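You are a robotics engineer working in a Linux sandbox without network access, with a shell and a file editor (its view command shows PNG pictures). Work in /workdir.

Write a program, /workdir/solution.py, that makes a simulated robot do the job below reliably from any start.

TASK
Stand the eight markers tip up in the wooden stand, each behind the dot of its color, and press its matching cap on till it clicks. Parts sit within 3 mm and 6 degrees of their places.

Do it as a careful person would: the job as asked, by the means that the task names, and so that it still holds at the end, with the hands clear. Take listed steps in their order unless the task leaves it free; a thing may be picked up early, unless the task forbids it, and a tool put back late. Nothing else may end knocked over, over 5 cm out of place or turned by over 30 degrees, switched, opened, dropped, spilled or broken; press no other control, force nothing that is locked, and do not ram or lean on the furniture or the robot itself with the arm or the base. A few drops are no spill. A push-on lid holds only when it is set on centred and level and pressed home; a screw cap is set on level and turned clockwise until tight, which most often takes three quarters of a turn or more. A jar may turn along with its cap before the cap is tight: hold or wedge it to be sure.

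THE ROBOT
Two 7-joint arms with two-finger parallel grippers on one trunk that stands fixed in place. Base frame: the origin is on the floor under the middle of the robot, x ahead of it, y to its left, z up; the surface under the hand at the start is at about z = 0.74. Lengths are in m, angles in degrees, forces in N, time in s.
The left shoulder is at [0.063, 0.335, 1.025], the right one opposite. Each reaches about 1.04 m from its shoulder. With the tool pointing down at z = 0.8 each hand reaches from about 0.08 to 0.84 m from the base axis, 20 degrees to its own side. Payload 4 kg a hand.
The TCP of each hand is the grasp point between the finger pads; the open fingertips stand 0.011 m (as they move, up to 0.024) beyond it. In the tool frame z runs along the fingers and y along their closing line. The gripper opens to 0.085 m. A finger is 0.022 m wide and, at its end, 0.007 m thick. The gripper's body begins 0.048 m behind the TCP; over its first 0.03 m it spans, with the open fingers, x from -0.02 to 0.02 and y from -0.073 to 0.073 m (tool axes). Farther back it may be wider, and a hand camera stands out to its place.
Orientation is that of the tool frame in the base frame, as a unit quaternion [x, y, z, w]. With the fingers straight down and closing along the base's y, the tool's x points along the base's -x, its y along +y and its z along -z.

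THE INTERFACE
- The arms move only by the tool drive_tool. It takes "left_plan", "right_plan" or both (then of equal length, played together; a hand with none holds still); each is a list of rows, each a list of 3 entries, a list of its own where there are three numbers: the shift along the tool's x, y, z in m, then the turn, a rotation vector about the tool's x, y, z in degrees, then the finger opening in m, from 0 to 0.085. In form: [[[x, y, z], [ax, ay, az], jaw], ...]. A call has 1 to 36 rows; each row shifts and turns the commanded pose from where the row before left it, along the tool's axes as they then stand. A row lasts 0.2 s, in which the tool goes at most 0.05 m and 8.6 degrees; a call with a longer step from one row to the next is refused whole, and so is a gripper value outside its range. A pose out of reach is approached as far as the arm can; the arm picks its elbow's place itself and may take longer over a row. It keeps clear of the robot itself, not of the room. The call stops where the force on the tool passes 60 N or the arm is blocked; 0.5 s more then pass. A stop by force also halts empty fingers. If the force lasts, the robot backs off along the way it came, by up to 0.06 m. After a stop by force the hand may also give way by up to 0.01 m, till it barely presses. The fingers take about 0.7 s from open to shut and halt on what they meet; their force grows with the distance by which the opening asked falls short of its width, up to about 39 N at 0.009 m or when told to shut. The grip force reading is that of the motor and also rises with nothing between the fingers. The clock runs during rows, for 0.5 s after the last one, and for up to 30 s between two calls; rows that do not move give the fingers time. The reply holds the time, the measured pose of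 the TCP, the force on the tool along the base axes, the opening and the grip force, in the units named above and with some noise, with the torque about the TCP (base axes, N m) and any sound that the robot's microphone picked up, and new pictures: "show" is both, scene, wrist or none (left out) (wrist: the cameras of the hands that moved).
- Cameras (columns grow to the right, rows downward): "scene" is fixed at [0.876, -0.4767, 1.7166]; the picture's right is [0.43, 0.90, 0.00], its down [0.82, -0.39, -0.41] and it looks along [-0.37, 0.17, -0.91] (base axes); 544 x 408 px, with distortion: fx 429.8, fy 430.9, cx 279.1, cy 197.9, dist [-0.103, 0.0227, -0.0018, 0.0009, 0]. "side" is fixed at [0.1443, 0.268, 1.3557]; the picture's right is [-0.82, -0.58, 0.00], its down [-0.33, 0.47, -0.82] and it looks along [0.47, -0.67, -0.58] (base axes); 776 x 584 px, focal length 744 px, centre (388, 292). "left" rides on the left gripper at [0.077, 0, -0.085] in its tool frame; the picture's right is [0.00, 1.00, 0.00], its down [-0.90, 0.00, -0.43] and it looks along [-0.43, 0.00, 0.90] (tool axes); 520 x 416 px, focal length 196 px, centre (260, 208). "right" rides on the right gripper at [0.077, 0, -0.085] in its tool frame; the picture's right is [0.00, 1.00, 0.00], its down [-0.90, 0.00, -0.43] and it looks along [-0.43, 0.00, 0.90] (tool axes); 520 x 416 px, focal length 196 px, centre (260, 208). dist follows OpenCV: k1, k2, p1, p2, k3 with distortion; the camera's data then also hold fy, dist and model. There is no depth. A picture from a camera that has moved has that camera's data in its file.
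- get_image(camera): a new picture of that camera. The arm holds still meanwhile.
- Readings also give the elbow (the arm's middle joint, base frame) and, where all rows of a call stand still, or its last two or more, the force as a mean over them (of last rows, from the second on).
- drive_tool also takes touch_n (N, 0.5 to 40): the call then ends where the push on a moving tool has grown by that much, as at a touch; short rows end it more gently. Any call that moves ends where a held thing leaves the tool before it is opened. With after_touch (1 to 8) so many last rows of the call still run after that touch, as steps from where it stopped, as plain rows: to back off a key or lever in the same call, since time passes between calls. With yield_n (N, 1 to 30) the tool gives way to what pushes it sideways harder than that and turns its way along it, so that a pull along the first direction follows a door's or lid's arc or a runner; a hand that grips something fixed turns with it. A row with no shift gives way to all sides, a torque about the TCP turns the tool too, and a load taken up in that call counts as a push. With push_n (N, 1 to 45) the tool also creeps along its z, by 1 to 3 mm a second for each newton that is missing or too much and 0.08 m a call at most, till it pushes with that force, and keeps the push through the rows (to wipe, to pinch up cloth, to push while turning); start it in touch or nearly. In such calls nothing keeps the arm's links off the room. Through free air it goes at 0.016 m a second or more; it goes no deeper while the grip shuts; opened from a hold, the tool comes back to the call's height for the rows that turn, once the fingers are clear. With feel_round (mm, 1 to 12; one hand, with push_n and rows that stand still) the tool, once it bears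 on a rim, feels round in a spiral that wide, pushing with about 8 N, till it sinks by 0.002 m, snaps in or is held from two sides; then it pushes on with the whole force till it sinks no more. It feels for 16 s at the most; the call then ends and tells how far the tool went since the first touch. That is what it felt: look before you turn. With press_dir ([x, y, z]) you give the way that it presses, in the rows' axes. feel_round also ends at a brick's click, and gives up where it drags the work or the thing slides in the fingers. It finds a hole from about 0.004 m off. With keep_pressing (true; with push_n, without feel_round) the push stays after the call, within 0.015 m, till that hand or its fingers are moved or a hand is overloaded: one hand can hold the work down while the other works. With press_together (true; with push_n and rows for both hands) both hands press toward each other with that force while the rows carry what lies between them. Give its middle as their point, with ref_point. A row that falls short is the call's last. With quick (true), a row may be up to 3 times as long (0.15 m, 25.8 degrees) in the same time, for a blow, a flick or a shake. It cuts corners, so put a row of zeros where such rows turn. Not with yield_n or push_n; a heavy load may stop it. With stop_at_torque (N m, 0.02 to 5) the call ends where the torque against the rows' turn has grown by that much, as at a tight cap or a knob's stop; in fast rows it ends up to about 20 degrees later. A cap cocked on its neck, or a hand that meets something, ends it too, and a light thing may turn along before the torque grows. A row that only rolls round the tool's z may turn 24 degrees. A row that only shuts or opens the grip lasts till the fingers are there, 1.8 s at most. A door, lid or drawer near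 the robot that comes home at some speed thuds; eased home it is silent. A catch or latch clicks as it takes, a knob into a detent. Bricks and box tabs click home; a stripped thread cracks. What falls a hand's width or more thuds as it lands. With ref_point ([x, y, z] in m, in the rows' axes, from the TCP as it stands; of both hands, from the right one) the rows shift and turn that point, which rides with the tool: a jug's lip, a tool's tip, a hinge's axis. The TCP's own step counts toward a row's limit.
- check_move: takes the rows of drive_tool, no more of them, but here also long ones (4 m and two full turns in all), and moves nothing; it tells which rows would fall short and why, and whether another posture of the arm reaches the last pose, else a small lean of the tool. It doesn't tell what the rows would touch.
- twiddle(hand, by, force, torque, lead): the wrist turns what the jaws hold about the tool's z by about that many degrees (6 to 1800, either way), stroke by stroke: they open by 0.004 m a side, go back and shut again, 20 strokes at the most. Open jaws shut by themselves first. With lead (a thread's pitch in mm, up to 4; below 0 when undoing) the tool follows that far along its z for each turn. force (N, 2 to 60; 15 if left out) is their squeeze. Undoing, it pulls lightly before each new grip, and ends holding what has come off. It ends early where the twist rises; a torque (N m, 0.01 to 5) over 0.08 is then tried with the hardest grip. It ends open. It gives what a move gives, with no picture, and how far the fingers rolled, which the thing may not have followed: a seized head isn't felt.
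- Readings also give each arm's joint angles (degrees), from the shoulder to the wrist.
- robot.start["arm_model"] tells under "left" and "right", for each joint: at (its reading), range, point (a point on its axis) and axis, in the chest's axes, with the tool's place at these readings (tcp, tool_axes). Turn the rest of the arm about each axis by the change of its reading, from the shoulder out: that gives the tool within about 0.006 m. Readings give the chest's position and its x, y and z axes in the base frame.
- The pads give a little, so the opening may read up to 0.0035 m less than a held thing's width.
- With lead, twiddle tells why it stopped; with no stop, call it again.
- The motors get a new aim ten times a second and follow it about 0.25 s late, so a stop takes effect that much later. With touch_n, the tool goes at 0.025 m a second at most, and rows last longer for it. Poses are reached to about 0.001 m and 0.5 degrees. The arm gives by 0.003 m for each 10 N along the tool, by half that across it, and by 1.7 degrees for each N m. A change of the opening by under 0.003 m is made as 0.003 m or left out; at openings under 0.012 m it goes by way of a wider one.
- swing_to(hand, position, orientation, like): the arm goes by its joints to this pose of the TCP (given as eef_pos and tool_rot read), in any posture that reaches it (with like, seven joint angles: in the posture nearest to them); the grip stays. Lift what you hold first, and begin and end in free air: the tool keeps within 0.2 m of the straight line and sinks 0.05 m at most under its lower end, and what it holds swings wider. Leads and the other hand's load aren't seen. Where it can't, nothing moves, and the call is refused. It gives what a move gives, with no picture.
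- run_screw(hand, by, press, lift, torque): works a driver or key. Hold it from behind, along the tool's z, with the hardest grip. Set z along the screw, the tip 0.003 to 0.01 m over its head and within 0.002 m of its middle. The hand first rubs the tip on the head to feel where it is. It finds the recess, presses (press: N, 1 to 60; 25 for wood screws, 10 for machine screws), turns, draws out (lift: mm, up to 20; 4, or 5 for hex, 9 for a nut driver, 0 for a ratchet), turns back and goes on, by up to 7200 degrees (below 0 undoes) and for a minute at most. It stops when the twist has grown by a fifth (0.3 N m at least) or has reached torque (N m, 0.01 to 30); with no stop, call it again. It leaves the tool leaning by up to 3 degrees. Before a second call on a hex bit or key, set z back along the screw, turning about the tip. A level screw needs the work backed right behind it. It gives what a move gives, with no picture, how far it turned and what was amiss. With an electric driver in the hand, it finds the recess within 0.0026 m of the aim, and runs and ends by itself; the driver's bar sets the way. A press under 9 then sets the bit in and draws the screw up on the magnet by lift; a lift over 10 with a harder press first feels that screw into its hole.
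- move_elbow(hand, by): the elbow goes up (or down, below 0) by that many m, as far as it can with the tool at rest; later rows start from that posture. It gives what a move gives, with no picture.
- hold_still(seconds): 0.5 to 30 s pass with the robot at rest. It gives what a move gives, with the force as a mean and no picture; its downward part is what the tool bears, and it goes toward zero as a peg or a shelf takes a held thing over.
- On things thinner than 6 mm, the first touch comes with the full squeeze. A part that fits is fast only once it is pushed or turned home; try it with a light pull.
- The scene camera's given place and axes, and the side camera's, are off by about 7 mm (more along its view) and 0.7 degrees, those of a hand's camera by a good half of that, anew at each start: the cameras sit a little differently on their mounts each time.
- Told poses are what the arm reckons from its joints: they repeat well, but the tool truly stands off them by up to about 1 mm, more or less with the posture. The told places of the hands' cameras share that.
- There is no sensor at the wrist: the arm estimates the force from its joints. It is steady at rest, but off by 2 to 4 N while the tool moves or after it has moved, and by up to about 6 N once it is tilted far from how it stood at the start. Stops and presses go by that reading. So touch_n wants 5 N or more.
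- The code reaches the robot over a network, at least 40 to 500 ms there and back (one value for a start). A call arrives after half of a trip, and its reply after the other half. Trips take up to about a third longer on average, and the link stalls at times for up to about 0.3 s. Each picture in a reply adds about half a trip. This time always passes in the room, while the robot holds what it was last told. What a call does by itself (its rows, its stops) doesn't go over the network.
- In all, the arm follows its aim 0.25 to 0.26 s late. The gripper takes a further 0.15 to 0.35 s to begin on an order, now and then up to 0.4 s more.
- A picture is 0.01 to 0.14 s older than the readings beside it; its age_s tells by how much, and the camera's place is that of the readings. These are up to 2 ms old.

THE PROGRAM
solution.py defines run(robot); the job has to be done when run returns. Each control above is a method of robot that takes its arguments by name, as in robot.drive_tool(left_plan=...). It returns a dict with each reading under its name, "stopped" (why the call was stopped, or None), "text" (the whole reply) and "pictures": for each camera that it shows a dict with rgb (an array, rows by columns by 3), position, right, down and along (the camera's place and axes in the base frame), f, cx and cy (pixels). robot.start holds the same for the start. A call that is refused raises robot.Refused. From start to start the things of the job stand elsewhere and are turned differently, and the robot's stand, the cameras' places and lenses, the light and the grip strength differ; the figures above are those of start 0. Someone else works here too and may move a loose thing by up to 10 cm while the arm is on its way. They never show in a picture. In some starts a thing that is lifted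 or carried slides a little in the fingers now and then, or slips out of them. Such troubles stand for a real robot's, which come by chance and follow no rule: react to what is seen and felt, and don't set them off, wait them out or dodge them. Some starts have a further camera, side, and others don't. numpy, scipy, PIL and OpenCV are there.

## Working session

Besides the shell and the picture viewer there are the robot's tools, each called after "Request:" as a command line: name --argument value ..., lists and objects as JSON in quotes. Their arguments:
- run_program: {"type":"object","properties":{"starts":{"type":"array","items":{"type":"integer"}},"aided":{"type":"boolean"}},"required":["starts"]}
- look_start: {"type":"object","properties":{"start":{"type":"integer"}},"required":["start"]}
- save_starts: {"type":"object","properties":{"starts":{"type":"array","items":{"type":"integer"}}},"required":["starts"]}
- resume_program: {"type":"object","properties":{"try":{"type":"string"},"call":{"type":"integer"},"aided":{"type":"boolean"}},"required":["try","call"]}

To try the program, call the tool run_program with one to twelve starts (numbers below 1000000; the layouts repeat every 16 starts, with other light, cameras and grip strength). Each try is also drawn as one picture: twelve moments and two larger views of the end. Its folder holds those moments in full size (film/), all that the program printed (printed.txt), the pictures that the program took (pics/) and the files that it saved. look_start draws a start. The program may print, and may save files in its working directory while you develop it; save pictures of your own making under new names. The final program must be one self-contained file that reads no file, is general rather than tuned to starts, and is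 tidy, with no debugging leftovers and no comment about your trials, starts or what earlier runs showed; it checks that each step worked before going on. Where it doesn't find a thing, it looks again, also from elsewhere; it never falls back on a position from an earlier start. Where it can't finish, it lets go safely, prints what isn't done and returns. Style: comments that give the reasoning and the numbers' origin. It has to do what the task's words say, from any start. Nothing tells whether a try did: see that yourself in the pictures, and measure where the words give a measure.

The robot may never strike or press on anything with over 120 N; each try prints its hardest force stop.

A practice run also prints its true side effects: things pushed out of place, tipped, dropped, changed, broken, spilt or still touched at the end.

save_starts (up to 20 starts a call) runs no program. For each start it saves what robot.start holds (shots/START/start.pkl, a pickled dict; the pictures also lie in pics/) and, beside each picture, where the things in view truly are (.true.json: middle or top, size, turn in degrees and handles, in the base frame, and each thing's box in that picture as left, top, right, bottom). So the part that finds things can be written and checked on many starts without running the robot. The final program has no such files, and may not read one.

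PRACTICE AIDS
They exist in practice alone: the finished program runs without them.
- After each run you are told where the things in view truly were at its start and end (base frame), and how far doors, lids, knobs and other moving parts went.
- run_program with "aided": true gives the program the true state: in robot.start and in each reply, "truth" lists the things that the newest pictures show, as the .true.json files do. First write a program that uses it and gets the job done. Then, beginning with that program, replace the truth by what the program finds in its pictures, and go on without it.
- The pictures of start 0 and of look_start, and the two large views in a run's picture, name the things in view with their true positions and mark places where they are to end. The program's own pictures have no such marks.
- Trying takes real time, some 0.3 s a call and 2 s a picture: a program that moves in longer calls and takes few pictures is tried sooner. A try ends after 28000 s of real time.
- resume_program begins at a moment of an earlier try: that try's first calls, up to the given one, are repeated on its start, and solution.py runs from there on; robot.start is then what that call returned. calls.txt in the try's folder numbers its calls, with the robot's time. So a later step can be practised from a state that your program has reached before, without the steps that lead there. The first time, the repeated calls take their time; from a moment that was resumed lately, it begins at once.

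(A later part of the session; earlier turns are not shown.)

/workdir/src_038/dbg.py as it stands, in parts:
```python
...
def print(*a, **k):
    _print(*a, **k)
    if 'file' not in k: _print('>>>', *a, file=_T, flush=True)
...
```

```bash
cd /workdir && sed -n 1240,1643p solution.py
```

```text
        raise Missing('it is nowhere to be seen' if stand else 'the stand is nowhere to be seen')

    def search(self, key):
        """A part that was lost may have fallen into its place, or anywhere on the table."""
        scene = self.scene
        self.inspect()
        if key not in scene.placed:
            self.survey_until(lambda: key in scene.loose)

    def confirm(self, key):
        """Sights a loose part afresh. If it isn't as it was, the plan has to be made anew."""
        scene = self.scene
        last, view = scene.loose[key], self.look()
        if view.shows(outline(last, view.origin)[0], view.clear(scene.standing())).mean() < 0.4:
            return last                 # the markers hide it from here, so the grip has to tell
        seen = scene.find(key, [view])
        if not seen or np.linalg.norm(seen.pos - last.pos) > 0.15:      # afar, one picture deceives
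            del scene.loose[key]
            raise Setback('it is gone')
        if seen.kind == 'cap' and seen.lying:
            seen.axis = seen.axis * (1 if seen.axis @ last.axis >= 0 else -1)
        scene.loose[key] = seen
        if np.linalg.norm(seen.pos - last.pos) > 8 * MM or angle_between(seen.axis, last.axis) > 12:
            if np.linalg.norm(seen.pos - last.pos) > 30 * MM or angle_between(seen.axis, last.axis) > 40:
                self.oriented.discard(key)
            raise Setback('it is not as it was')
        return seen

    def prepare(self):
        """Finds the stand, learns from it how the camera sits on the hand, and takes stock."""
        scene = self.scene
        self.arm.park_left()
        self.arm.jaw = OPEN
        for x in SURVEYS * 2:
            views = self.sweep(x)
            scene.palette = scene.palette or Palette([view.rgb for view in views])
            scene.stand = scene.find_stand(views)
            if not scene.stand:
                continue
            scene.find_sheets(views, FIRST_MARGIN)
            # The camera's error turns with the hand and the stand doesn't, which tells them apart.
            bearings = (180, -10, 0), (90, -25, 0), (90, 0, 0), (70, 35, 0), (0, 0, -0.06), (0, 0, 0.05)
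            close = [self.picture_from(self.viewpoint(scene.stand.pos + dy * Y, yaw, lean, 15, 0.16))
                     for yaw, lean, dy in bearings]
            mount, stand = np.zeros(6), scene.stand
            for reach in (16, 4):
                stand = scene.fit_stand(stand, close, reach=reach, mount=mount)
            if all(scene.fit_stand(stand, [view], reach=2).quality > SURE for view in close):
                self.mount, scene.stand, scene.table = mount, stand, stand.pos[2] - STAND_HEIGHT
                scene.read_dots(close)
                for view in views:
                    view.remount(mount)
                scene.read_table(views, self.wanted())
                return
        raise Missing('the stand is nowhere to be seen')

    # -- taking and putting down
    def repeats(self, point, within):
        """How often this point has been tried. A charge for it keeps a step from going in circles."""
        return sum(np.linalg.norm(point - earlier) < within for earlier in self.tried)

    def grip_options(self, thing):
        may_turn = thing.kind == 'marker' or ('cap', thing.colour) in self.oriented
        options = []
        for grip in grips_for(thing, may_turn, self.scene.raised(thing)):
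            poses = grip.poses(thing)
            turning = abs(poses[0].yaw - self.arm.yaw) + abs(poses[0].yaw - 90)
            cost = grip.cost + turning / 200 + 3 * self.repeats(thing.at(grip.along), 5 * MM)
            options.append((cost, poses, grip))
        return options

    def find_mouth(self, key):
        """Looks at both ends of a lying cap from 40 degrees; the darker one is the mouth."""
        scene, ends = self.scene, []
        cap = scene.loose[key]
        yaw = heading_of(cap.axis) % 180
        for lean, off in ((20, 20), (-35, -5)):
            view = self.picture_from(self.viewpoint(cap.pos, yaw, lean, off, 0.2))
            seen = scene.find(key, [view])
            if not seen or np.linalg.norm(seen.pos - cap.pos) > 15 * MM or not seen.lying:
                del scene.loose[key]
                raise Setback('it is not as it was')
            ends.append(scene.end_brightness(seen, view))
        closed_end = level(yaw) * (1 if ends[1] > ends[0] else -1)
        scene.loose[key] = replace(seen, axis=seen.axis * np.sign(seen.axis @ closed_end))
        self.oriented.add(key)

    def take(self, key):
        scene = self.scene
        thing, room = scene.loose[key], scene.room(but=key)
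        in_the_open = abs(thing.axis[1]) > 0.85 and room.distance(thing.pos[None]) > 0.06
        if thing.kind == 'cap' and in_the_open and key not in self.oriented:
            self.find_mouth(key)
            thing = scene.loose[key]
        grip = self.choose(self.grip_options(thing), room)
        for height in self.hovers(grip.pose(thing), HOVER):
            self.go(grip.pose(thing).moved(height * UP))
            thing = self.confirm(key)
        # Narrower, the fingers get past what is close by, or what they touched at first.
        roomy = room.clearance(grip.pose(thing), OPEN) > 2 * TIGHT
        self.grasp(thing, grip, [OPEN, AJAR] if roomy else [AJAR])

    def grasp(self, thing, grip, openings):
        """Comes down on a part from just above it, shuts the fingers and lifts it."""
        arm, goal, key = self.arm, grip.pose(thing), (thing.kind, thing.colour)
        for opening in openings:
            arm.jaw = opening
            arm.settle_at(goal.moved(30 * MM * UP))
            if arm.lower_to(goal) < 3 * MM:
                break
        else:
            self.tried.append(thing.at(grip.along))
            raise Setback('the hand touched something')
        arm.set_jaw(0)
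        self.scene.loose.pop(key, None)
        self.scene.placed.discard(key)
        self.snapped.discard(key)
        if not arm.holding:
            self.tried.append(thing.at(grip.along))
            arm.set_jaw(opening)
            raise Setback('the fingers missed it')
        held = thing.seen_from(arm.pose.pos, arm.pose.axes)     # but the pads have centred it between them
        self.held = replace(held, pos=held.pos * [1, 0, 1], axis=unit(held.axis * [1, 0, 1]))
        arm.shift(30 * MM * UP)
        self.check_hold()

    def resting(self, spot, yaw, elevation):
        """The pose that sets the held part on the table, pointing this way."""
        held = self.held
        rise = RADIUS[held.kind] if elevation % 180 == 0 else HALF_LENGTH[held.kind]
        pose = Pose(spot, yaw, lean_for(held, elevation)).placing(held.pos, spot + rise * UP)
        return pose.moved(max(0, spot[2] + 1 * MM - lowest(pose, OPEN)) * UP)

    def put_down(self):
        """Sets the held part on bare table, best between the robot and the stand: upright if the
        hand can lean that far, else lying along y, where the hand has room to turn it."""
        scene, arm, held = self.scene, self.arm, self.held
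        room, options = scene.room(), []
        elevations = [e for e in (90, 0, 180, -90) if abs(lean_for(held, e)) <= 55]
        grid = np.arange(0.32, 0.63, 0.02), np.arange(-0.74, -0.09, 0.02)   # where the arm can lean both ways
        turning = min(grips_for(replace(held, axis=Y), True), key=lambda grip: grip.cost)
        for elevation, x, y in itertools.product(elevations, *grid):
            spot, parking = np.array([x, y, scene.table]), elevation == 90
            home = np.array([max(0.36, scene.stand.pos[0] - 0.17), -0.62 if parking else -0.40, scene.table])
            spine = spot + np.outer([-1, 0, 1], Y) * (0 if parking else 50 * MM)
            bare = min(scene.chart.read(scene.to_anything, spine).min(), room.distance(spine))
            if bare < 40 * MM:
                continue
            # A lying thing may roll a little, so it is given more room.
            cost = 20 * np.linalg.norm(spot - home) + 50 * max(0, (0.07 if parking else 0.11) - bare)
            cost += 100 * elevations.index(elevation) + 2 * self.repeats(spot, 50 * MM)
            for yaw in (0, 45, 90, 135) if parking else (90 + elevation % 360 // 180 * 180,):
                poses = [self.resting(spot, yaw, elevation)]
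                if not parking:
                    poses += turning.poses(replace(held, pos=spot + RADIUS[held.kind] * UP, axis=Y))
                options.append((cost + abs(yaw - arm.yaw) / 200, poses, (spot, yaw, elevation)))
        plan = self.choose(options, room)
        self.tried.append(plan[0])
        self.set_down(plan)

    def set_down(self, plan):
        """The part may have swung round in the fingers, so the hand feels its way from higher up
        than the part could hang."""
        scene, arm = self.scene, self.arm
        above = (HALF_LENGTH[self.held.kind] + 36 * MM) * UP
        self.go(self.resting(*plan).moved(above))
        self.look()
        goal = self.resting(*plan)
        arm.settle_at(goal.moved(above))
        gap = arm.lower_to(goal.moved(-1 * MM * UP))
        self.check_hold()
        part, = self.load()
        if gap < 12 * MM:               # no other part is that thin, so it is on the table
            rise = RADIUS[part.kind] if part.lying else HALF_LENGTH[part.kind]
            scene.loose[part.kind, part.colour] = replace(part, pos=np.r_[part.pos[:2], scene.table + rise])
        elif part.quality > 0:
            raise Setback('something is in the way')
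        self.release(OPEN)              # if it had swung round, it settles and is looked for again

    def release(self, opening):
        self.arm.set_jaw(opening)
        self.held = None
        self.arm.shift(HOVER * UP)
        self.arm.jaw = OPEN

    # -- setting parts in their places
    def seating(self, yaw):
        """The pose that has the held part upright in its place."""
        seat = self.scene.seat(self.held.kind, self.held.colour)
        return Pose(seat.pos, yaw, lean_for(self.held, 90)).placing(self.held.pos, seat.pos)

    def lower_into_seat(self):
        scene, arm, held = self.scene, self.arm, self.held
        # At 60 degrees a leaning hand is over the holes that are still empty, and sees them well.
        options = [(abs(yaw - 60) / 60, [self.seating(yaw)], yaw) for yaw in range(-30, 346, 15)]
        try:
            yaw = self.choose(options, scene.room(but=('marker', held.colour)), AJAR)
        except Setback:
            self.put_down()             # once it stands, it can be taken from above, which needs less room
            raise
        for height in self.hovers(self.seating(yaw), ENTRY + 10 * MM):
            self.go(self.seating(yaw).moved(height * UP))
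            self.look()
        # The camera is least sure of distances, so a part that doesn't enter is tried nearer and farther.
        for forward, left in (0, 0), (1.5, 0), (-1.5, 0), (0, 1.5), (0, -1.5):
            goal = self.seating(yaw).moved((forward * level(yaw) + left * level(yaw + 90)) * MM)
            arm.settle_at(goal.moved((ENTRY + 5 * MM) * UP))
            gap = arm.lower_to(goal.moved(-1.5 * MM * UP), gently=8 * MM)
            self.check_hold()
            if gap < 7 * MM:
                return
            arm.shift((ENTRY + 8 * MM - gap) * UP)
            self.look()
        self.put_down()                 # it may sit otherwise in the fingers than it seems to
        raise Setback('it does not go in')

    def press_with_fingertips(self, key):
        """For a cap that didn't click in the grip: a push fit takes up to 45 N, more than the pads
        pass on. But one that stands too high is caught aslant, and force would only wedge it."""
        scene, arm = self.scene, self.arm

        def over_cap(height):
            top = scene.seat(*key).at(HALF_LENGTH['cap'] + height)
            return Pose(top, 90).placing(finger_length(0) * UP, top)

        self.go(over_cap(HOVER))
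        self.look()
        arm.set_jaw(0)
        arm.settle_at(over_cap(22 * MM))
        arm.clicked = False
        aslant = arm.lower_to(over_cap(-2 * MM), gently=15 * MM) > ASLANT / 2 + 2 * MM
        if not aslant:
            arm.press(48)
            self.tried.append(scene.seat(*key).pos)
        arm.shift(HOVER * UP)
        arm.jaw = OPEN
        if aslant:
            self.take_off(key)
        elif arm.clicked:
            self.snapped.add(key)
        else:
            self.inspect()

    def take_off(self, key):
        """Moves an aslant cap to the table, where it rights itself. Its top may be 10 mm off the
        marker's axis, so the fingers open wide, across the row."""
        seat = self.scene.seat(*key)
        cap, yaw = replace(seat, pos=seat.at(ASLANT)), heading_of(np.cross(UP, self.scene.stand.axis)) % 180
        self.grasp(cap, replace(grips_for(cap, False)[0], yaw=yaw), [OPEN + 12 * MM])
        self.put_down()

    def set_in_place(self, key):
        scene, arm = self.scene, self.arm
        arm.clicked = False
        self.lower_into_seat()
        if key[0] == 'cap':
            arm.press(28)               # from about 30 N on, a cap slides between the pads
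        self.release(AJAR)
        if arm.clicked:                 # which may be as late as the fingers open
            self.snapped.add(key)
        scene.placed.add(key)
        if not scene.is_seated(key, [self.look()]):
            self.inspect()

    def inspect(self):
        """Looks at the stand from the front and believes only what it sees there."""
        scene = self.scene
        views = []
        for dy in (-0.07, 0.07):
            self.go(self.viewpoint(scene.stand.pos + dy * Y + 0.06 * UP, 0, 10, 22, 0.22), ROUGHLY)
            views.append(self.look())
        placed = set()
        for colour in PAINTS:
            capped = scene.is_seated(('cap', colour), views)
            if capped:
                placed.add(('cap', colour))
            if capped or scene.is_seated(('marker', colour), views):
                placed.add(('marker', colour))
        scene.placed = placed
        scene.loose = {key: thing for key, thing in scene.loose.items() if key not in placed}

    # -- the steps
    def boxed_in(self, cap):
        """Whether the markers, once they stand, will leave the hand too little room at this cap."""
        scene = self.scene
        room = scene.room(but=('cap', cap.colour), more=[scene.seat('marker', colour) for colour in PAINTS])
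        options = [(grip.cost, [grip.pose(cap)], grip) for grip in grips_for(cap, False)]
        ranked = self.rank(options, room, OPEN)
        return not ranked or ranked[0][0] > 2.1         # the cost of a roomy grip that leans 20 degrees

    def ready_cap(self, key):
        """One move toward having the cap on its mouth, where it can be taken later. True when so."""
        cap = self.scene.loose.get(key)
        if self.held:
            self.put_down()
        elif not cap:
            self.search(key)
        elif cap.axis[2] < 0.9 or self.boxed_in(cap):
            self.take(key)
        else:
            return True
        return False

    def place(self, key):
        """One move toward having the part in its place. True when no more is to be done."""
        if key in self.scene.placed:
            if key[0] == 'marker' or key in self.snapped or self.repeats(self.scene.seat(*key).pos, MM) > 1:
                return True
            self.press_with_fingertips(key)
        elif self.held and abs(lean_for(self.held, 90)) <= MOST_LEAN[key[0]]:
            self.set_in_place(key)
        elif self.held:
            self.put_down()
        elif key in self.scene.loose:
            self.take(key)
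        else:
            self.search(key)
        return False

    def recover(self):
        """Gets the hand out of whatever it met. If trouble repeats, the table is looked over."""
        self.arm.shift(max(0, self.scene.table + 60 * MM - lowest(self.arm.pose, OPEN, self.held)) * UP)
        if not self.held:
            self.arm.jaw = OPEN
        if self.setbacks % 3 == 0:
            self.ease_wrist()
            self.survey_until(lambda: True)

    def see_through(self, step, key):
        self.setbacks, self.tried, troubled = 0, [], False
        for _ in range(24):
            try:
                if troubled:
                    troubled = False
                    self.recover()
                self.ease_wrist()
                if self.arm.flipped and not self.held:
                    self.unflip()
                if step(key):
                    return
            except (Setback, self.robot.Refused) as setback:
                print(f'{key[1]} {key[0]}: {setback}')
                self.setbacks, troubled = self.setbacks + 1, True
                if self.setbacks > 8:
                    break
            except Missing as missing:
                print(f'{key[1]} {key[0]}: {missing}')
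                break
        self.let_go()

    def let_go(self):
        """Frees the hand: properly if it can be, else by setting the part down on what is below."""
        for _ in range(3):
            try:
                if self.held:
                    self.put_down()
                return
            except (Setback, Missing, self.robot.Refused):
                self.setbacks += 1
        if self.held:
            pose = self.arm.pose
            self.arm.lower_to(pose.moved((self.scene.table + 1 * MM - lowest(pose, OPEN, self.held)) * UP))
            self.release(OPEN)

    def withdraw(self):
        """Leaves the hand empty, high up and beside the work."""
        self.let_go()
        raised = self.arm.pose.at_height(max(self.arm.pose.pos[2], SURVEY_Z))
        aside = replace(raised, pos=np.array([0.35, -0.65, 1.05]))
        self.arm.follow(through([self.arm.pose, raised, aside], 25 * MM))

    def undone(self):
        left = [f'the {colour} {kind} is not in its place' for kind, colour in self.wanted()]
        return left + [f'the {colour} cap was not heard to click' for kind, colour in self.scene.placed
                       if kind == 'cap' and (kind, colour) not in self.snapped]

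    def work(self):
        scene = self.scene
        self.prepare()
        # Caps that lie, or stand too near the holes, are best seen to while the stand is empty.
        for colour in PAINTS:
            self.see_through(self.ready_cap, ('cap', colour))
        for _ in range(3):
            # From left to right: the leaning hand needs the room over the empty holes on its right.
            colours = sorted(PAINTS, key=lambda colour: -scene.seat('marker', colour).pos[1])
            for colour in colours:
                self.see_through(self.place, ('marker', colour))
            for colour in colours:
                if ('marker', colour) in scene.placed:
                    self.see_through(self.place, ('cap', colour))
            self.see_through(lambda _: self.inspect() or True, ('stand', 'wooden'))
            if not self.undone():
                break


def run(robot):
    job = Job(robot)
    try:
        job.work()
    except (Setback, Missing, robot.Refused) as trouble:
        print(f'Giving up: {trouble}')
    job.withdraw()
    undone = job.undone()
    print('Not done: ' + '; '.join(undone) if undone else 'All eight markers stand, with their caps on.')
```

```bash
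cd /workdir && md5sum solution.py && cp solution.py /workdir/final_candidate_039.txt && python -m pyflakes solution.py 2>&1 | head; grep -n "open(\|pickle\|truth" solution.py | head
```

```text
ab2d8633d4aba79352485c46fd45d395  solution.py
python3.13: No module named pyflakes
```

Request:
run_program --starts '[400,401,402,403,404,405,406,407,408,409,410,411]' --aided false

```text
start 400: the program ran to its end; ended at 1027 s after 612 calls; force stops 0; side effects: none; picture: runs/039_start400/film.png
truly, at the start (base frame, m): marker stand middle [0.585, -0.375, 0.756], turned -88.0 degrees; red marker middle [0.593, -0.108, 0.76], turned -90.0 degrees; orange marker middle [0.593, -0.611, 0.76], turned -90.0 degrees; yellow marker middle [0.593, -0.014, 0.76], turned -90.0 degrees; green marker middle [0.593, -0.155, 0.76], turned -90.0 degrees; blue marker middle [0.593, -0.658, 0.76], turned -90.0 degrees; purple marker middle [0.593, -0.061, 0.76], turned -90.0 degrees; brown marker middle [0.593, -0.705, 0.76], turned -90.0 degrees; black marker middle [0.593, -0.564, 0.76], turned -90.0 degrees; red marker cap middle [0.719, -0.404, 0.749], turned 23.0 degrees; orange marker cap middle [0.722, -0.226, 0.759], turned -78.0 degrees; yellow marker cap middle [0.711, -0.346, 0.759], turned -92.0 degrees; green marker cap middle [0.724, -0.511, 0.759], turned -72.0 degrees; blue marker cap middle [0.705, -0.308, 0.759], turned -109.0 degrees; purple marker cap middle [0.667, -0.492, 0.749], turned 142.0 degrees; brown marker cap middle [0.683, -0.242, 0.759], turned -108.0 degrees
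truly, at the end (base frame, m): marker stand middle [0.586, -0.374, 0.756], turned -88.0 degrees; red marker middle [0.589, -0.248, 0.807], turned -18.0 degrees; orange marker middle [0.591, -0.284, 0.807], turned -18.0 degrees; yellow marker middle [0.592, -0.32, 0.807], turned -19.0 degrees; green marker middle [0.593, -0.356, 0.807], turned -34.0 degrees; blue marker middle [0.594, -0.393, 0.807], turned -31.0 degrees; purple marker middle [0.595, -0.429, 0.807], turned -73.0 degrees; brown marker middle [0.596, -0.465, 0.807], turned -33.0 degrees; black marker middle [0.597, -0.5, 0.807], turned -38.0 degrees; red marker cap middle [0.589, -0.248, 0.86], turned -92.0 degrees; orange marker cap middle [0.591, -0.284, 0.86], turned -78.0 degrees; yellow marker cap middle [0.592, -0.32, 0.86], turned -92.0 degrees; green marker cap middle [0.593, -0.356, 0.86], turned -86.0 degrees; blue marker cap middle [0.594, -0.393, 0.86], turned -108.0 degrees; purple marker cap middle [0.595, -0.429, 0.86], turned -45.0 degrees; brown marker cap middle [0.596, -0.465, 0.86], turned -107.0 degrees
All eight markers stand, with their caps on.

start 401: the program ran to its end; ended at 1122 s after 640 calls; force stops 0; side effects: none; picture: runs/039_start401/film.png
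truly, at the start (base frame, m): marker stand middle [0.594, -0.367, 0.756], turned -92.0 degrees; red marker middle [0.593, -0.108, 0.76], turned -90.0 degrees; orange marker middle [0.593, -0.611, 0.76], turned -90.0 degrees; yellow marker middle [0.593, -0.014, 0.76], turned -90.0 degrees; green marker middle [0.593, -0.155, 0.76], turned -90.0 degrees; blue marker middle [0.593, -0.658, 0.76], turned -90.0 degrees; purple marker middle [0.593, -0.061, 0.76], turned -90.0 degrees; brown marker middle [0.593, -0.705, 0.76], turned -90.0 degrees; black marker middle [0.593, -0.564, 0.76], turned -90.0 degrees; red marker cap middle [0.674, -0.442, 0.759], turned -98.0 degrees; orange marker cap middle [0.717, -0.269, 0.749], turned -144.0 degrees; yellow marker cap middle [0.72, -0.365, 0.759], turned -81.0 degrees; green marker cap middle [0.712, -0.465, 0.759], turned -81.0 degrees; blue marker cap middle [0.726, -0.172, 0.759], turned -72.0 degrees; purple marker cap middle [0.66, -0.513, 0.759], turned -83.0 degrees; brown marker cap middle [0.726, -0.318, 0.759], turned -113.0 degrees
truly, at the end (base frame, m): marker stand middle [0.594, -0.367, 0.756], turned -92.0 degrees; red marker middle [0.605, -0.241, 0.807], turned -20.0 degrees; orange marker middle [0.604, -0.277, 0.807], turned -18.0 degrees; yellow marker middle [0.604, -0.313, 0.807], turned -16.0 degrees; green marker middle [0.603, -0.349, 0.807], turned -81.0 degrees; blue marker middle [0.602, -0.385, 0.807], turned -34.0 degrees; purple marker middle [0.601, -0.421, 0.807], turned -76.0 degrees; brown marker middle [0.6, -0.456, 0.807], turned -34.0 degrees; black marker middle [0.599, -0.493, 0.807], turned -35.0 degrees; red marker cap middle [0.605, -0.241, 0.86], turned -172.0 degrees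; orange marker cap middle [0.604, -0.277, 0.86], turned -148.0 degrees; yellow marker cap middle [0.604, -0.313, 0.86], turned -79.0 degrees; green marker cap middle [0.603, -0.349, 0.86], turned -96.0 degrees; blue marker cap middle [0.602, -0.385, 0.86], turned -73.0 degrees; purple marker cap middle [0.601, -0.421, 0.86], turned -143.0 degrees; brown marker cap middle [0.6, -0.456, 0.86], turned -112.0 degrees
orange cap: the fingers missed it
green marker: it is not as it was
All eight markers stand, with their caps on.

start 402: the program ran to its end; ended at 1229 s after 638 calls; force stops 0; side effects: none; picture: runs/039_start402/film.png
truly, at the start (base frame, m): marker stand middle [0.574, -0.372, 0.756], turned -95.0 degrees; red marker middle [0.593, -0.108, 0.76], turned -90.0 degrees; orange marker middle [0.593, -0.611, 0.76], turned -90.0 degrees; yellow marker middle [0.593, -0.014, 0.76], turned -90.0 degrees; green marker middle [0.593, -0.155, 0.76], turned -90.0 degrees; blue marker middle [0.593, -0.658, 0.76], turned -90.0 degrees; purple marker middle [0.593, -0.061, 0.76], turned -90.0 degrees; brown marker middle [0.593, -0.705, 0.76], turned -90.0 degrees; black marker middle [0.593, -0.564, 0.76], turned -90.0 degrees; red marker cap middle [0.676, -0.43, 0.759], turned -93.0 degrees; orange marker cap middle [0.659, -0.232, 0.749], turned -33.0 degrees; yellow marker cap middle [0.655, -0.338, 0.759], turned -98.0 degrees; green marker cap middle [0.671, -0.524, 0.759], turned -84.0 degrees; blue marker cap middle [0.655, -0.187, 0.759], turned -92.0 degrees; purple marker cap middle [0.652, -0.474, 0.749], turned -116.0 degrees; brown marker cap middle [0.651, -0.283, 0.759], turned -91.0 degrees
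truly, at the end (base frame, m): marker stand middle [0.575, -0.371, 0.756], turned -95.0 degrees; red marker middle [0.594, -0.246, 0.807], turned -69.0 degrees; orange marker middle [0.591, -0.282, 0.807], turned -19.0 degrees; yellow marker middle [0.587, -0.318, 0.807], turned -18.0 degrees; green marker middle [0.585, -0.354, 0.807], turned -33.0 degrees; blue marker middle [0.581, -0.39, 0.807], turned -62.0 degrees; purple marker middle [0.578, -0.425, 0.807], turned -34.0 degrees; brown marker middle [0.575, -0.461, 0.807], turned -33.0 degrees; black marker middle [0.571, -0.498, 0.807], turned -68.0 degrees; red marker cap middle [0.594, -0.246, 0.86], turned -107.0 degrees; orange marker cap middle [0.591, -0.282, 0.86], turned -88.0 degrees; yellow marker cap middle [0.587, -0.318, 0.86], turned -82.0 degrees; green marker cap middle [0.585, -0.354, 0.86], turned -99.0 degrees; blue marker cap middle [0.581, -0.39, 0.86], turned -106.0 degrees; purple marker cap middle [0.578, -0.425, 0.86], turned -46.0 degrees; brown marker cap middle [0.575, -0.461, 0.86], turned -166.0 degrees
brown cap: no room for the hand
brown cap: no room for the hand
brown cap: no room for the hand
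brown cap: the arm fell short
brown cap: no room for the hand
brown cap: no room for the hand
brown cap: no room for the hand
brown cap: no room for the hand
brown cap: no room for the hand
brown cap: no room for the hand
brown cap: no room for the hand
brown cap: no room for the hand
All eight markers stand, with their caps on.

start 403: the program ran to its end; ended at 1101 s after 658 calls; force stops 0; side effects: none; picture: runs/039_start403/film.png
truly, at the start (base frame, m): marker stand middle [0.526, -0.399, 0.756], turned -101.0 degrees; red marker middle [0.593, -0.158, 0.76], turned -90.0 degrees; orange marker middle [0.593, -0.661, 0.76], turned -90.0 degrees; yellow marker middle [0.593, -0.064, 0.76], turned -90.0 degrees; green marker middle [0.593, -0.205, 0.76], turned -90.0 degrees; blue marker middle [0.593, -0.708, 0.76], turned -90.0 degrees; purple marker middle [0.593, -0.111, 0.76], turned -90.0 degrees; brown marker middle [0.593, -0.755, 0.76], turned -90.0 degrees; black marker middle [0.593, -0.614, 0.76], turned -90.0 degrees; red marker cap middle [0.639, -0.485, 0.759], turned -84.0 degrees; orange marker cap middle [0.626, -0.262, 0.759], turned -111.0 degrees; yellow marker cap middle [0.681, -0.395, 0.759], turned -74.0 degrees; green marker cap middle [0.729, -0.48, 0.749], turned 23.0 degrees; blue marker cap middle [0.621, -0.317, 0.749], turned -7.0 degrees; purple marker cap middle [0.637, -0.577, 0.759], turned -66.0 degrees; brown marker cap middle [0.731, -0.4, 0.749], turned 136.0 degrees
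truly, at the end (base frame, m): marker stand middle [0.526, -0.399, 0.756], turned -101.0 degrees; red marker middle [0.557, -0.277, 0.807], turned -49.0 degrees; orange marker middle [0.55, -0.312, 0.807], turned -18.0 degrees; yellow marker middle [0.544, -0.348, 0.807], turned -19.0 degrees; green marker middle [0.537, -0.383, 0.807], turned -34.0 degrees; blue marker middle [0.53, -0.418, 0.807], turned -35.0 degrees; purple marker middle [0.524, -0.454, 0.807], turned -34.0 degrees; brown marker middle [0.517, -0.489, 0.807], turned -62.0 degrees; black marker middle [0.511, -0.524, 0.807], turned -35.0 degrees; red marker cap middle [0.557, -0.277, 0.86], turned -100.0 degrees; orange marker cap middle [0.55, -0.312, 0.86], turned -111.0 degrees; yellow marker cap middle [0.544, -0.348, 0.86], turned -45.0 degrees; green marker cap middle [0.537, -0.383, 0.86], turned -65.0 degrees; blue marker cap middle [0.53, -0.418, 0.86], turned -105.0 degrees; purple marker cap middle [0.524, -0.454, 0.86], turned -67.0 degrees; brown marker cap middle [0.517, -0.489, 0.86], turned -74.0 degrees
All eight markers stand, with their caps on.

start 404: the program ran to its end; ended at 1104 s after 611 calls; force stops 0; side effects: none; picture: runs/039_start404/film.png
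truly, at the start (base frame, m): marker stand middle [0.511, -0.369, 0.756], turned -77.0 degrees; red marker middle [0.593, -0.108, 0.76], turned -90.0 degrees; orange marker middle [0.593, -0.611, 0.76], turned -90.0 degrees; yellow marker middle [0.593, -0.014, 0.76], turned -90.0 degrees; green marker middle [0.593, -0.155, 0.76], turned -90.0 degrees; blue marker middle [0.593, -0.658, 0.76], turned -90.0 degrees; purple marker middle [0.593, -0.061, 0.76], turned -90.0 degrees; brown marker middle [0.593, -0.705, 0.76], turned -90.0 degrees; black marker middle [0.593, -0.564, 0.76], turned -90.0 degrees; red marker cap middle [0.625, -0.406, 0.759], turned -121.0 degrees; orange marker cap middle [0.605, -0.235, 0.749], turned -91.0 degrees; yellow marker cap middle [0.625, -0.309, 0.759], turned -80.0 degrees; green marker cap middle [0.751, -0.542, 0.749], turned -180.0 degrees; blue marker cap middle [0.696, -0.223, 0.759], turned -54.0 degrees; purple marker cap middle [0.614, -0.512, 0.759], turned -93.0 degrees; brown marker cap middle [0.649, -0.237, 0.759], turned -62.0 degrees
truly, at the end (base frame, m): marker stand middle [0.511, -0.369, 0.756], turned -77.0 degrees; red marker middle [0.491, -0.245, 0.807], turned -3.0 degrees; orange marker middle [0.498, -0.279, 0.807], turned -62.0 degrees; yellow marker middle [0.507, -0.315, 0.807], turned -18.0 degrees; green marker middle [0.514, -0.35, 0.807], turned -58.0 degrees; blue marker middle [0.523, -0.385, 0.807], turned -35.0 degrees; purple marker middle [0.531, -0.42, 0.807], turned -32.0 degrees; brown marker middle [0.539, -0.456, 0.807], turned -59.0 degrees; black marker middle [0.547, -0.491, 0.807], turned -31.0 degrees; red marker cap middle [0.491, -0.245, 0.86], turned -120.0 degrees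; orange marker cap middle [0.498, -0.279, 0.86], turned -31.0 degrees; yellow marker cap middle [0.507, -0.315, 0.86], turned -95.0 degrees; green marker cap middle [0.514, -0.35, 0.86], turned -108.0 degrees; blue marker cap middle [0.523, -0.385, 0.86], turned -55.0 degrees; purple marker cap middle [0.531, -0.42, 0.86], turned -122.0 degrees; brown marker cap middle [0.539, -0.456, 0.86], turned -76.0 degrees
All eight markers stand, with their caps on.

start 405: the program ran to its end; ended at 1157 s after 599 calls; force stops 0; side effects: none; picture: runs/039_start405/film.png
truly, at the start (base frame, m): marker stand middle [0.617, -0.376, 0.756], turned -92.0 degrees; red marker middle [0.693, -0.108, 0.76], turned -90.0 degrees; orange marker middle [0.693, -0.611, 0.76], turned -90.0 degrees; yellow marker middle [0.693, -0.014, 0.76], turned -90.0 degrees; green marker middle [0.693, -0.155, 0.76], turned -90.0 degrees; blue marker middle [0.693, -0.658, 0.76], turned -90.0 degrees; purple marker middle [0.693, -0.061, 0.76], turned -90.0 degrees; brown marker middle [0.693, -0.705, 0.76], turned -90.0 degrees; black marker middle [0.693, -0.564, 0.76], turned -90.0 degrees; red marker cap middle [0.72, -0.311, 0.759], turned -64.0 degrees; orange marker cap middle [0.702, -0.219, 0.759], turned -108.0 degrees; yellow marker cap middle [0.741, -0.432, 0.759], turned -84.0 degrees; green marker cap middle [0.778, -0.561, 0.759], turned -91.0 degrees; blue marker cap middle [0.756, -0.224, 0.759], turned -101.0 degrees; purple marker cap middle [0.763, -0.493, 0.749], turned -137.0 degrees; brown marker cap middle [0.719, -0.378, 0.759], turned -126.0 degrees
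truly, at the end (base frame, m): marker stand middle [0.618, -0.376, 0.756], turned -93.0 degrees; red marker middle [0.632, -0.251, 0.807], turned -21.0 degrees; orange marker middle [0.63, -0.287, 0.807], turned -49.0 degrees; yellow marker middle [0.629, -0.322, 0.807], turned -33.0 degrees; green marker middle [0.627, -0.358, 0.807], turned -80.0 degrees; blue marker middle [0.625, -0.395, 0.807], turned -61.0 degrees; purple marker middle [0.624, -0.431, 0.807], turned -32.0 degrees; brown marker middle [0.622, -0.467, 0.807], turned -34.0 degrees; black marker middle [0.621, -0.502, 0.807], turned -35.0 degrees; red marker cap middle [0.632, -0.251, 0.86], turned -79.0 degrees; orange marker cap middle [0.63, -0.287, 0.86], turned -132.0 degrees; yellow marker cap middle [0.629, -0.322, 0.86], turned -114.0 degrees; green marker cap middle [0.627, -0.358, 0.86], turned -61.0 degrees; blue marker cap middle [0.625, -0.395, 0.86], turned -107.0 degrees; purple marker cap middle [0.624, -0.431, 0.86], turned -103.0 degrees; brown marker cap middle [0.622, -0.467, 0.86], turned -140.0 degrees
All eight markers stand, with their caps on.

start 406: the program ran to its end; ended at 1227 s after 626 calls; force stops 0; side effects: none; picture: runs/039_start406/film.png
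truly, at the start (base frame, m): marker stand middle [0.576, -0.339, 0.756], turned -90.0 degrees; red marker middle [0.593, -0.108, 0.76], turned -90.0 degrees; orange marker middle [0.593, -0.611, 0.76], turned -90.0 degrees; yellow marker middle [0.593, -0.014, 0.76], turned -90.0 degrees; green marker middle [0.593, -0.155, 0.76], turned -90.0 degrees; blue marker middle [0.593, -0.658, 0.76], turned -90.0 degrees; purple marker middle [0.593, -0.061, 0.76], turned -90.0 degrees; brown marker middle [0.593, -0.705, 0.76], turned -90.0 degrees; black marker middle [0.593, -0.564, 0.76], turned -90.0 degrees; red marker cap middle [0.684, -0.434, 0.749], turned -45.0 degrees; orange marker cap middle [0.662, -0.247, 0.759], turned -101.0 degrees; yellow marker cap middle [0.711, -0.383, 0.759], turned -110.0 degrees; green marker cap middle [0.611, -0.521, 0.749], turned 174.0 degrees; blue marker cap middle [0.682, -0.158, 0.759], turned -116.0 degrees; purple marker cap middle [0.664, -0.509, 0.759], turned -121.0 degrees; brown marker cap middle [0.705, -0.34, 0.759], turned -118.0 degrees
truly, at the end (base frame, m): marker stand middle [0.576, -0.339, 0.756], turned -90.0 degrees; red marker middle [0.583, -0.213, 0.807], turned -46.0 degrees; orange marker middle [0.584, -0.249, 0.807], turned -20.0 degrees; yellow marker middle [0.584, -0.285, 0.807], turned -49.0 degrees; green marker middle [0.584, -0.321, 0.807], turned -19.0 degrees; blue marker middle [0.584, -0.357, 0.807], turned -34.0 degrees; purple marker middle [0.584, -0.393, 0.807], turned -33.0 degrees; brown marker middle [0.584, -0.429, 0.807], turned -33.0 degrees; black marker middle [0.585, -0.465, 0.807], turned -35.0 degrees; red marker cap middle [0.583, -0.213, 0.86], turned -58.0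 degrees; orange marker cap middle [0.584, -0.249, 0.86], turned -104.0 degrees; yellow marker cap middle [0.584, -0.285, 0.86], turned -126.0 degrees; green marker cap middle [0.584, -0.321, 0.86], turned -61.0 degrees; blue marker cap middle [0.584, -0.357, 0.86], turned -115.0 degrees; purple marker cap middle [0.584, -0.393, 0.86], turned -135.0 degrees; brown marker cap middle [0.584, -0.429, 0.86], turned -134.0 degrees
All eight markers stand, with their caps on.

start 407: the program ran to its end; ended at 1139 s after 613 calls; force stops 0; side effects: none; picture: runs/039_start407/film.png
truly, at the start (base frame, m): marker stand middle [0.555, -0.338, 0.756], turned -93.0 degrees; red marker middle [0.593, -0.108, 0.76], turned -90.0 degrees; orange marker middle [0.593, -0.611, 0.76], turned -90.0 degrees; yellow marker middle [0.593, -0.014, 0.76], turned -90.0 degrees; green marker middle [0.593, -0.155, 0.76], turned -90.0 degrees; blue marker middle [0.593, -0.658, 0.76], turned -90.0 degrees; purple marker middle [0.593, -0.061, 0.76], turned -90.0 degrees; brown marker middle [0.593, -0.705, 0.76], turned -90.0 degrees; black marker middle [0.593, -0.564, 0.76], turned -90.0 degrees; red marker cap middle [0.694, -0.424, 0.759], turned -95.0 degrees; orange marker cap middle [0.726, -0.248, 0.749], turned 80.0 degrees; yellow marker cap middle [0.63, -0.244, 0.749], turned 3.0 degrees; green marker cap middle [0.639, -0.434, 0.759], turned -105.0 degrees; blue marker cap middle [0.721, -0.165, 0.759], turned -84.0 degrees; purple marker cap middle [0.636, -0.503, 0.759], turned -83.0 degrees; brown marker cap middle [0.712, -0.343, 0.759], turned -96.0 degrees
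truly, at the end (base frame, m): marker stand middle [0.555, -0.338, 0.756], turned -93.0 degrees; red marker middle [0.569, -0.213, 0.807], turned -18.0 degrees; orange marker middle [0.567, -0.248, 0.807], turned -18.0 degrees; yellow marker middle [0.566, -0.285, 0.807], turned -26.0 degrees; green marker middle [0.564, -0.321, 0.807], turned 5.0 degrees; blue marker middle [0.563, -0.357, 0.807], turned -34.0 degrees; purple marker middle [0.561, -0.392, 0.807], turned -38.0 degrees; brown marker middle [0.559, -0.428, 0.807], turned -30.0 degrees; black marker middle [0.558, -0.465, 0.807], turned -34.0 degrees; red marker cap middle [0.569, -0.213, 0.86], turned -96.0 degrees; orange marker cap middle [0.567, -0.248, 0.86], turned -59.0 degrees; yellow marker cap middle [0.566, -0.285, 0.86], turned -85.0 degrees; green marker cap middle [0.564, -0.321, 0.86], turned -105.0 degrees; blue marker cap middle [0.563, -0.357, 0.86], turned -99.0 degrees; purple marker cap middle [0.561, -0.392, 0.86], turned -98.0 degrees; brown marker cap middle [0.559, -0.428, 0.86], turned -110.0 degrees
All eight markers stand, with their caps on.

start 408: the program ran to its end; ended at 1305 s after 776 calls; force stops 0; side effects: none; picture: runs/039_start408/film.png
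truly, at the start (base frame, m): marker stand middle [0.531, -0.352, 0.756], turned 85.0 degrees; red marker middle [0.593, -0.108, 0.76], turned -90.0 degrees; orange marker middle [0.593, -0.611, 0.76], turned -90.0 degrees; yellow marker middle [0.593, -0.014, 0.76], turned -90.0 degrees; green marker middle [0.593, -0.155, 0.76], turned -90.0 degrees; blue marker middle [0.593, -0.658, 0.76], turned -90.0 degrees; purple marker middle [0.593, -0.061, 0.76], turned -90.0 degrees; brown marker middle [0.593, -0.705, 0.76], turned -90.0 degrees; black marker middle [0.593, -0.564, 0.76], turned -90.0 degrees; red marker cap middle [0.608, -0.484, 0.759], turned -66.0 degrees; orange marker cap middle [0.614, -0.361, 0.749], turned -80.0 degrees; yellow marker cap middle [0.702, -0.345, 0.749], turned 94.0 degrees; green marker cap middle [0.683, -0.54, 0.759], turned -68.0 degrees; blue marker cap middle [0.741, -0.194, 0.759], turned -63.0 degrees; purple marker cap middle [0.688, -0.469, 0.749], turned -77.0 degrees; brown marker cap middle [0.638, -0.281, 0.759], turned -60.0 degrees
truly, at the end (base frame, m): marker stand middle [0.531, -0.352, 0.756], turned 85.0 degrees; red marker middle [0.513, -0.477, 0.807], turned 106.0 degrees; orange marker middle [0.516, -0.44, 0.807], turned -32.0 degrees; yellow marker middle [0.519, -0.404, 0.807], turned -31.0 degrees; green marker middle [0.522, -0.369, 0.807], turned -60.0 degrees; blue marker middle [0.524, -0.333, 0.807], turned -18.0 degrees; purple marker middle [0.527, -0.297, 0.807], turned -25.0 degrees; brown marker middle [0.531, -0.261, 0.807], turned -18.0 degrees; black marker middle [0.534, -0.226, 0.807], turned -152.0 degrees; red marker cap middle [0.513, -0.477, 0.86], turned 149.0 degrees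; orange marker cap middle [0.516, -0.44, 0.86], turned -75.0 degrees; yellow marker cap middle [0.519, -0.404, 0.86], turned -150.0 degrees; green marker cap middle [0.522, -0.369, 0.86], turned -82.0 degrees; blue marker cap middle [0.524, -0.333, 0.86], turned -122.0 degrees; purple marker cap middle [0.527, -0.297, 0.86], turned -75.0 degrees; brown marker cap middle [0.531, -0.261, 0.86], turned -60.0 degrees
black marker: the black marker slipped out
red marker: the red marker slipped out
red cap: the red cap slipped out
All eight markers stand, with their caps on.

start 409: the program ran to its end; ended at 1002 s after 589 calls; force stops 0; side effects: none; picture: runs/039_start409/film.png
truly, at the start (base frame, m): marker stand middle [0.56, -0.408, 0.756], turned -88.0 degrees; red marker middle [0.643, -0.158, 0.76], turned -90.0 degrees; orange marker middle [0.643, -0.661, 0.76], turned -90.0 degrees; yellow marker middle [0.643, -0.064, 0.76], turned -90.0 degrees; green marker middle [0.643, -0.205, 0.76], turned -90.0 degrees; blue marker middle [0.643, -0.708, 0.76], turned -90.0 degrees; purple marker middle [0.643, -0.111, 0.76], turned -90.0 degrees; brown marker middle [0.643, -0.755, 0.76], turned -90.0 degrees; black marker middle [0.643, -0.614, 0.76], turned -90.0 degrees; red marker cap middle [0.728, -0.484, 0.759], turned -110.0 degrees; orange marker cap middle [0.67, -0.303, 0.759], turned -90.0 degrees; yellow marker cap middle [0.634, -0.362, 0.759], turned -89.0 degrees; green marker cap middle [0.668, -0.495, 0.759], turned -73.0 degrees; blue marker cap middle [0.749, -0.209, 0.759], turned -117.0 degrees; purple marker cap middle [0.634, -0.417, 0.759], turned -97.0 degrees; brown marker cap middle [0.709, -0.367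, 0.759], turned -94.0 degrees
truly, at the end (base frame, m): marker stand middle [0.56, -0.408, 0.756], turned -88.0 degrees; red marker middle [0.565, -0.281, 0.807], turned -19.0 degrees; orange marker middle [0.566, -0.317, 0.807], turned -48.0 degrees; yellow marker middle [0.567, -0.353, 0.807], turned -86.0 degrees; green marker middle [0.568, -0.39, 0.807], turned -32.0 degrees; blue marker middle [0.569, -0.426, 0.807], turned -32.0 degrees; purple marker middle [0.57, -0.462, 0.807], turned -32.0 degrees; brown marker middle [0.571, -0.498, 0.807], turned -32.0 degrees; black marker middle [0.572, -0.534, 0.807], turned -34.0 degrees; red marker cap middle [0.565, -0.281, 0.86], turned -125.0 degrees; orange marker cap middle [0.566, -0.317, 0.86], turned -91.0 degrees; yellow marker cap middle [0.567, -0.353, 0.86], turned -75.0 degrees; green marker cap middle [0.568, -0.39, 0.86], turned -87.0 degrees; blue marker cap middle [0.569, -0.426, 0.86], turned -117.0 degrees; purple marker cap middle [0.57, -0.462, 0.86], turned -78.0 degrees; brown marker cap middle [0.571, -0.498, 0.86], turned -108.0 degrees
All eight markers stand, with their caps on.

start 410: the program ran to its end; ended at 1291 s after 641 calls; force stops 0; side effects: none; picture: runs/039_start410/film.png
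truly, at the start (base frame, m): marker stand middle [0.519, -0.375, 0.756], turned -75.0 degrees; red marker middle [0.593, -0.108, 0.76], turned -90.0 degrees; orange marker middle [0.593, -0.611, 0.76], turned -90.0 degrees; yellow marker middle [0.593, -0.014, 0.76], turned -90.0 degrees; green marker middle [0.593, -0.155, 0.76], turned -90.0 degrees; blue marker middle [0.593, -0.658, 0.76], turned -90.0 degrees; purple marker middle [0.593, -0.061, 0.76], turned -90.0 degrees; brown marker middle [0.593, -0.705, 0.76], turned -90.0 degrees; black marker middle [0.593, -0.564, 0.76], turned -90.0 degrees; red marker cap middle [0.622, -0.329, 0.759], turned -91.0 degrees; orange marker cap middle [0.727, -0.217, 0.759], turned -89.0 degrees; yellow marker cap middle [0.721, -0.393, 0.749], turned 172.0 degrees; green marker cap middle [0.64, -0.423, 0.759], turned -119.0 degrees; blue marker cap middle [0.7, -0.169, 0.749], turned 143.0 degrees; purple marker cap middle [0.714, -0.447, 0.759], turned -110.0 degrees; brown marker cap middle [0.697, -0.282, 0.759], turned -105.0 degrees
truly, at the end (base frame, m): marker stand middle [0.52, -0.374, 0.756], turned -76.0 degrees; red marker middle [0.496, -0.25, 0.807], turned -46.0 degrees; orange marker middle [0.505, -0.285, 0.807], turned -46.0 degrees; yellow marker middle [0.514, -0.32, 0.807], turned -45.0 degrees; green marker middle [0.523, -0.355, 0.807], turned -18.0 degrees; blue marker middle [0.532, -0.39, 0.807], turned -36.0 degrees; purple marker middle [0.541, -0.424, 0.807], turned -34.0 degrees; brown marker middle [0.55, -0.459, 0.807], turned -33.0 degrees; black marker middle [0.559, -0.494, 0.807], turned -33.0 degrees; red marker cap middle [0.496, -0.25, 0.86], turned -92.0 degrees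; orange marker cap middle [0.505, -0.285, 0.86], turned -73.0 degrees; yellow marker cap middle [0.514, -0.32, 0.86], turned -89.0 degrees; green marker cap middle [0.523, -0.355, 0.86], turned -118.0 degrees; blue marker cap middle [0.532, -0.39, 0.86], turned 93.0 degrees; purple marker cap middle [0.541, -0.424, 0.86], turned -124.0 degrees; brown marker cap middle [0.55, -0.459, 0.86], turned -120.0 degrees
blue cap: it is gone
All eight markers stand, with their caps on.

start 411: the program ran to its end; ended at 1356 s after 733 calls; force stops 0; side effects: none; picture: runs/039_start411/film.png
truly, at the start (base frame, m): marker stand middle [0.522, -0.376, 0.756], turned -100.0 degrees; red marker middle [0.593, -0.108, 0.76], turned -90.0 degrees; orange marker middle [0.593, -0.611, 0.76], turned -90.0 degrees; yellow marker middle [0.593, -0.014, 0.76], turned -90.0 degrees; green marker middle [0.593, -0.155, 0.76], turned -90.0 degrees; blue marker middle [0.593, -0.658, 0.76], turned -90.0 degrees; purple marker middle [0.593, -0.061, 0.76], turned -90.0 degrees; brown marker middle [0.593, -0.705, 0.76], turned -90.0 degrees; black marker middle [0.593, -0.564, 0.76], turned -90.0 degrees; red marker cap middle [0.683, -0.437, 0.759], turned -81.0 degrees; orange marker cap middle [0.666, -0.207, 0.749], turned 111.0 degrees; yellow marker cap middle [0.611, -0.384, 0.749], turned -107.0 degrees; green marker cap middle [0.619, -0.463, 0.759], turned -83.0 degrees; blue marker cap middle [0.681, -0.143, 0.749], turned -26.0 degrees; purple marker cap middle [0.66, -0.528, 0.759], turned -64.0 degrees; brown marker cap middle [0.642, -0.295, 0.749], turned 34.0 degrees
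truly, at the end (base frame, m): marker stand middle [0.522, -0.376, 0.756], turned -100.0 degrees; red marker middle [0.552, -0.254, 0.807], turned -49.0 degrees; orange marker middle [0.546, -0.289, 0.807], turned -19.0 degrees; yellow marker middle [0.54, -0.324, 0.807], turned -18.0 degrees; green marker middle [0.533, -0.36, 0.807], turned -41.0 degrees; blue marker middle [0.528, -0.396, 0.807], turned -36.0 degrees; purple marker middle [0.521, -0.431, 0.807], turned -65.0 degrees; brown marker middle [0.515, -0.467, 0.807], turned 25.0 degrees; black marker middle [0.508, -0.502, 0.807], turned -33.0 degrees; red marker cap middle [0.552, -0.254, 0.86], turned -97.0 degrees; orange marker cap middle [0.546, -0.289, 0.86], turned -76.0 degrees; yellow marker cap middle [0.54, -0.324, 0.86], turned -45.0 degrees; green marker cap middle [0.533, -0.36, 0.86], turned -99.0 degrees; blue marker cap middle [0.528, -0.396, 0.86], turned -32.0 degrees; purple marker cap middle [0.521, -0.431, 0.86], turned -78.0 degrees; brown marker cap middle [0.515, -0.467, 0.86], turned -107.0 degrees
brown marker: the brown marker slipped out
All eight markers stand, with their caps on.
```

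```bash
cd /workdir && ls runs/039_start402 runs/039_start402/film && python -c "
from PIL import Image
import glob
for f in sorted(glob.glob('runs/039_start402/film/*'))[-3:]+['runs/039_start402/film.png']:
    print(f, Image.open(f).size)
"; cat runs/039_start402/printed.txt; ls runs/039_start402/pics | wc -l; head -5 runs/039_start402/calls.txt
```

```text
runs/039_start402:
calls.txt
film
film.png
pics
printed.txt
solution.py

runs/039_start402/film:
00_0s.png
01_46s.png
02_103s.png
03_154s.png
04_224s.png
05_313s.png
06_390s.png
07_545s.png
08_749s.png
09_925s.png
10_1083s.png
11_1229s.png
runs/039_start402/film/09_925s.png (640, 400)
runs/039_start402/film/10_1083s.png (640, 400)
runs/039_start402/film/11_1229s.png (640, 400)
runs/039_start402/film.png (1280, 1000)
brown cap: no room for the hand
brown cap: no room for the hand
brown cap: no room for the hand
brown cap: the arm fell short
brown cap: no room for the hand
brown cap: no room for the hand
brown cap: no room for the hand
brown cap: no room for the hand
brown cap: no room for the hand
brown cap: no room for the hand
brown cap: no room for the hand
brown cap: no room for the hand
All eight markers stand, with their caps on.
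266
1 3.7 s drive_tool
2 9.1 s drive_tool
3 10.0 s drive_tool
4 12.7 s drive_tool
5 13.7 s drive_tool
```

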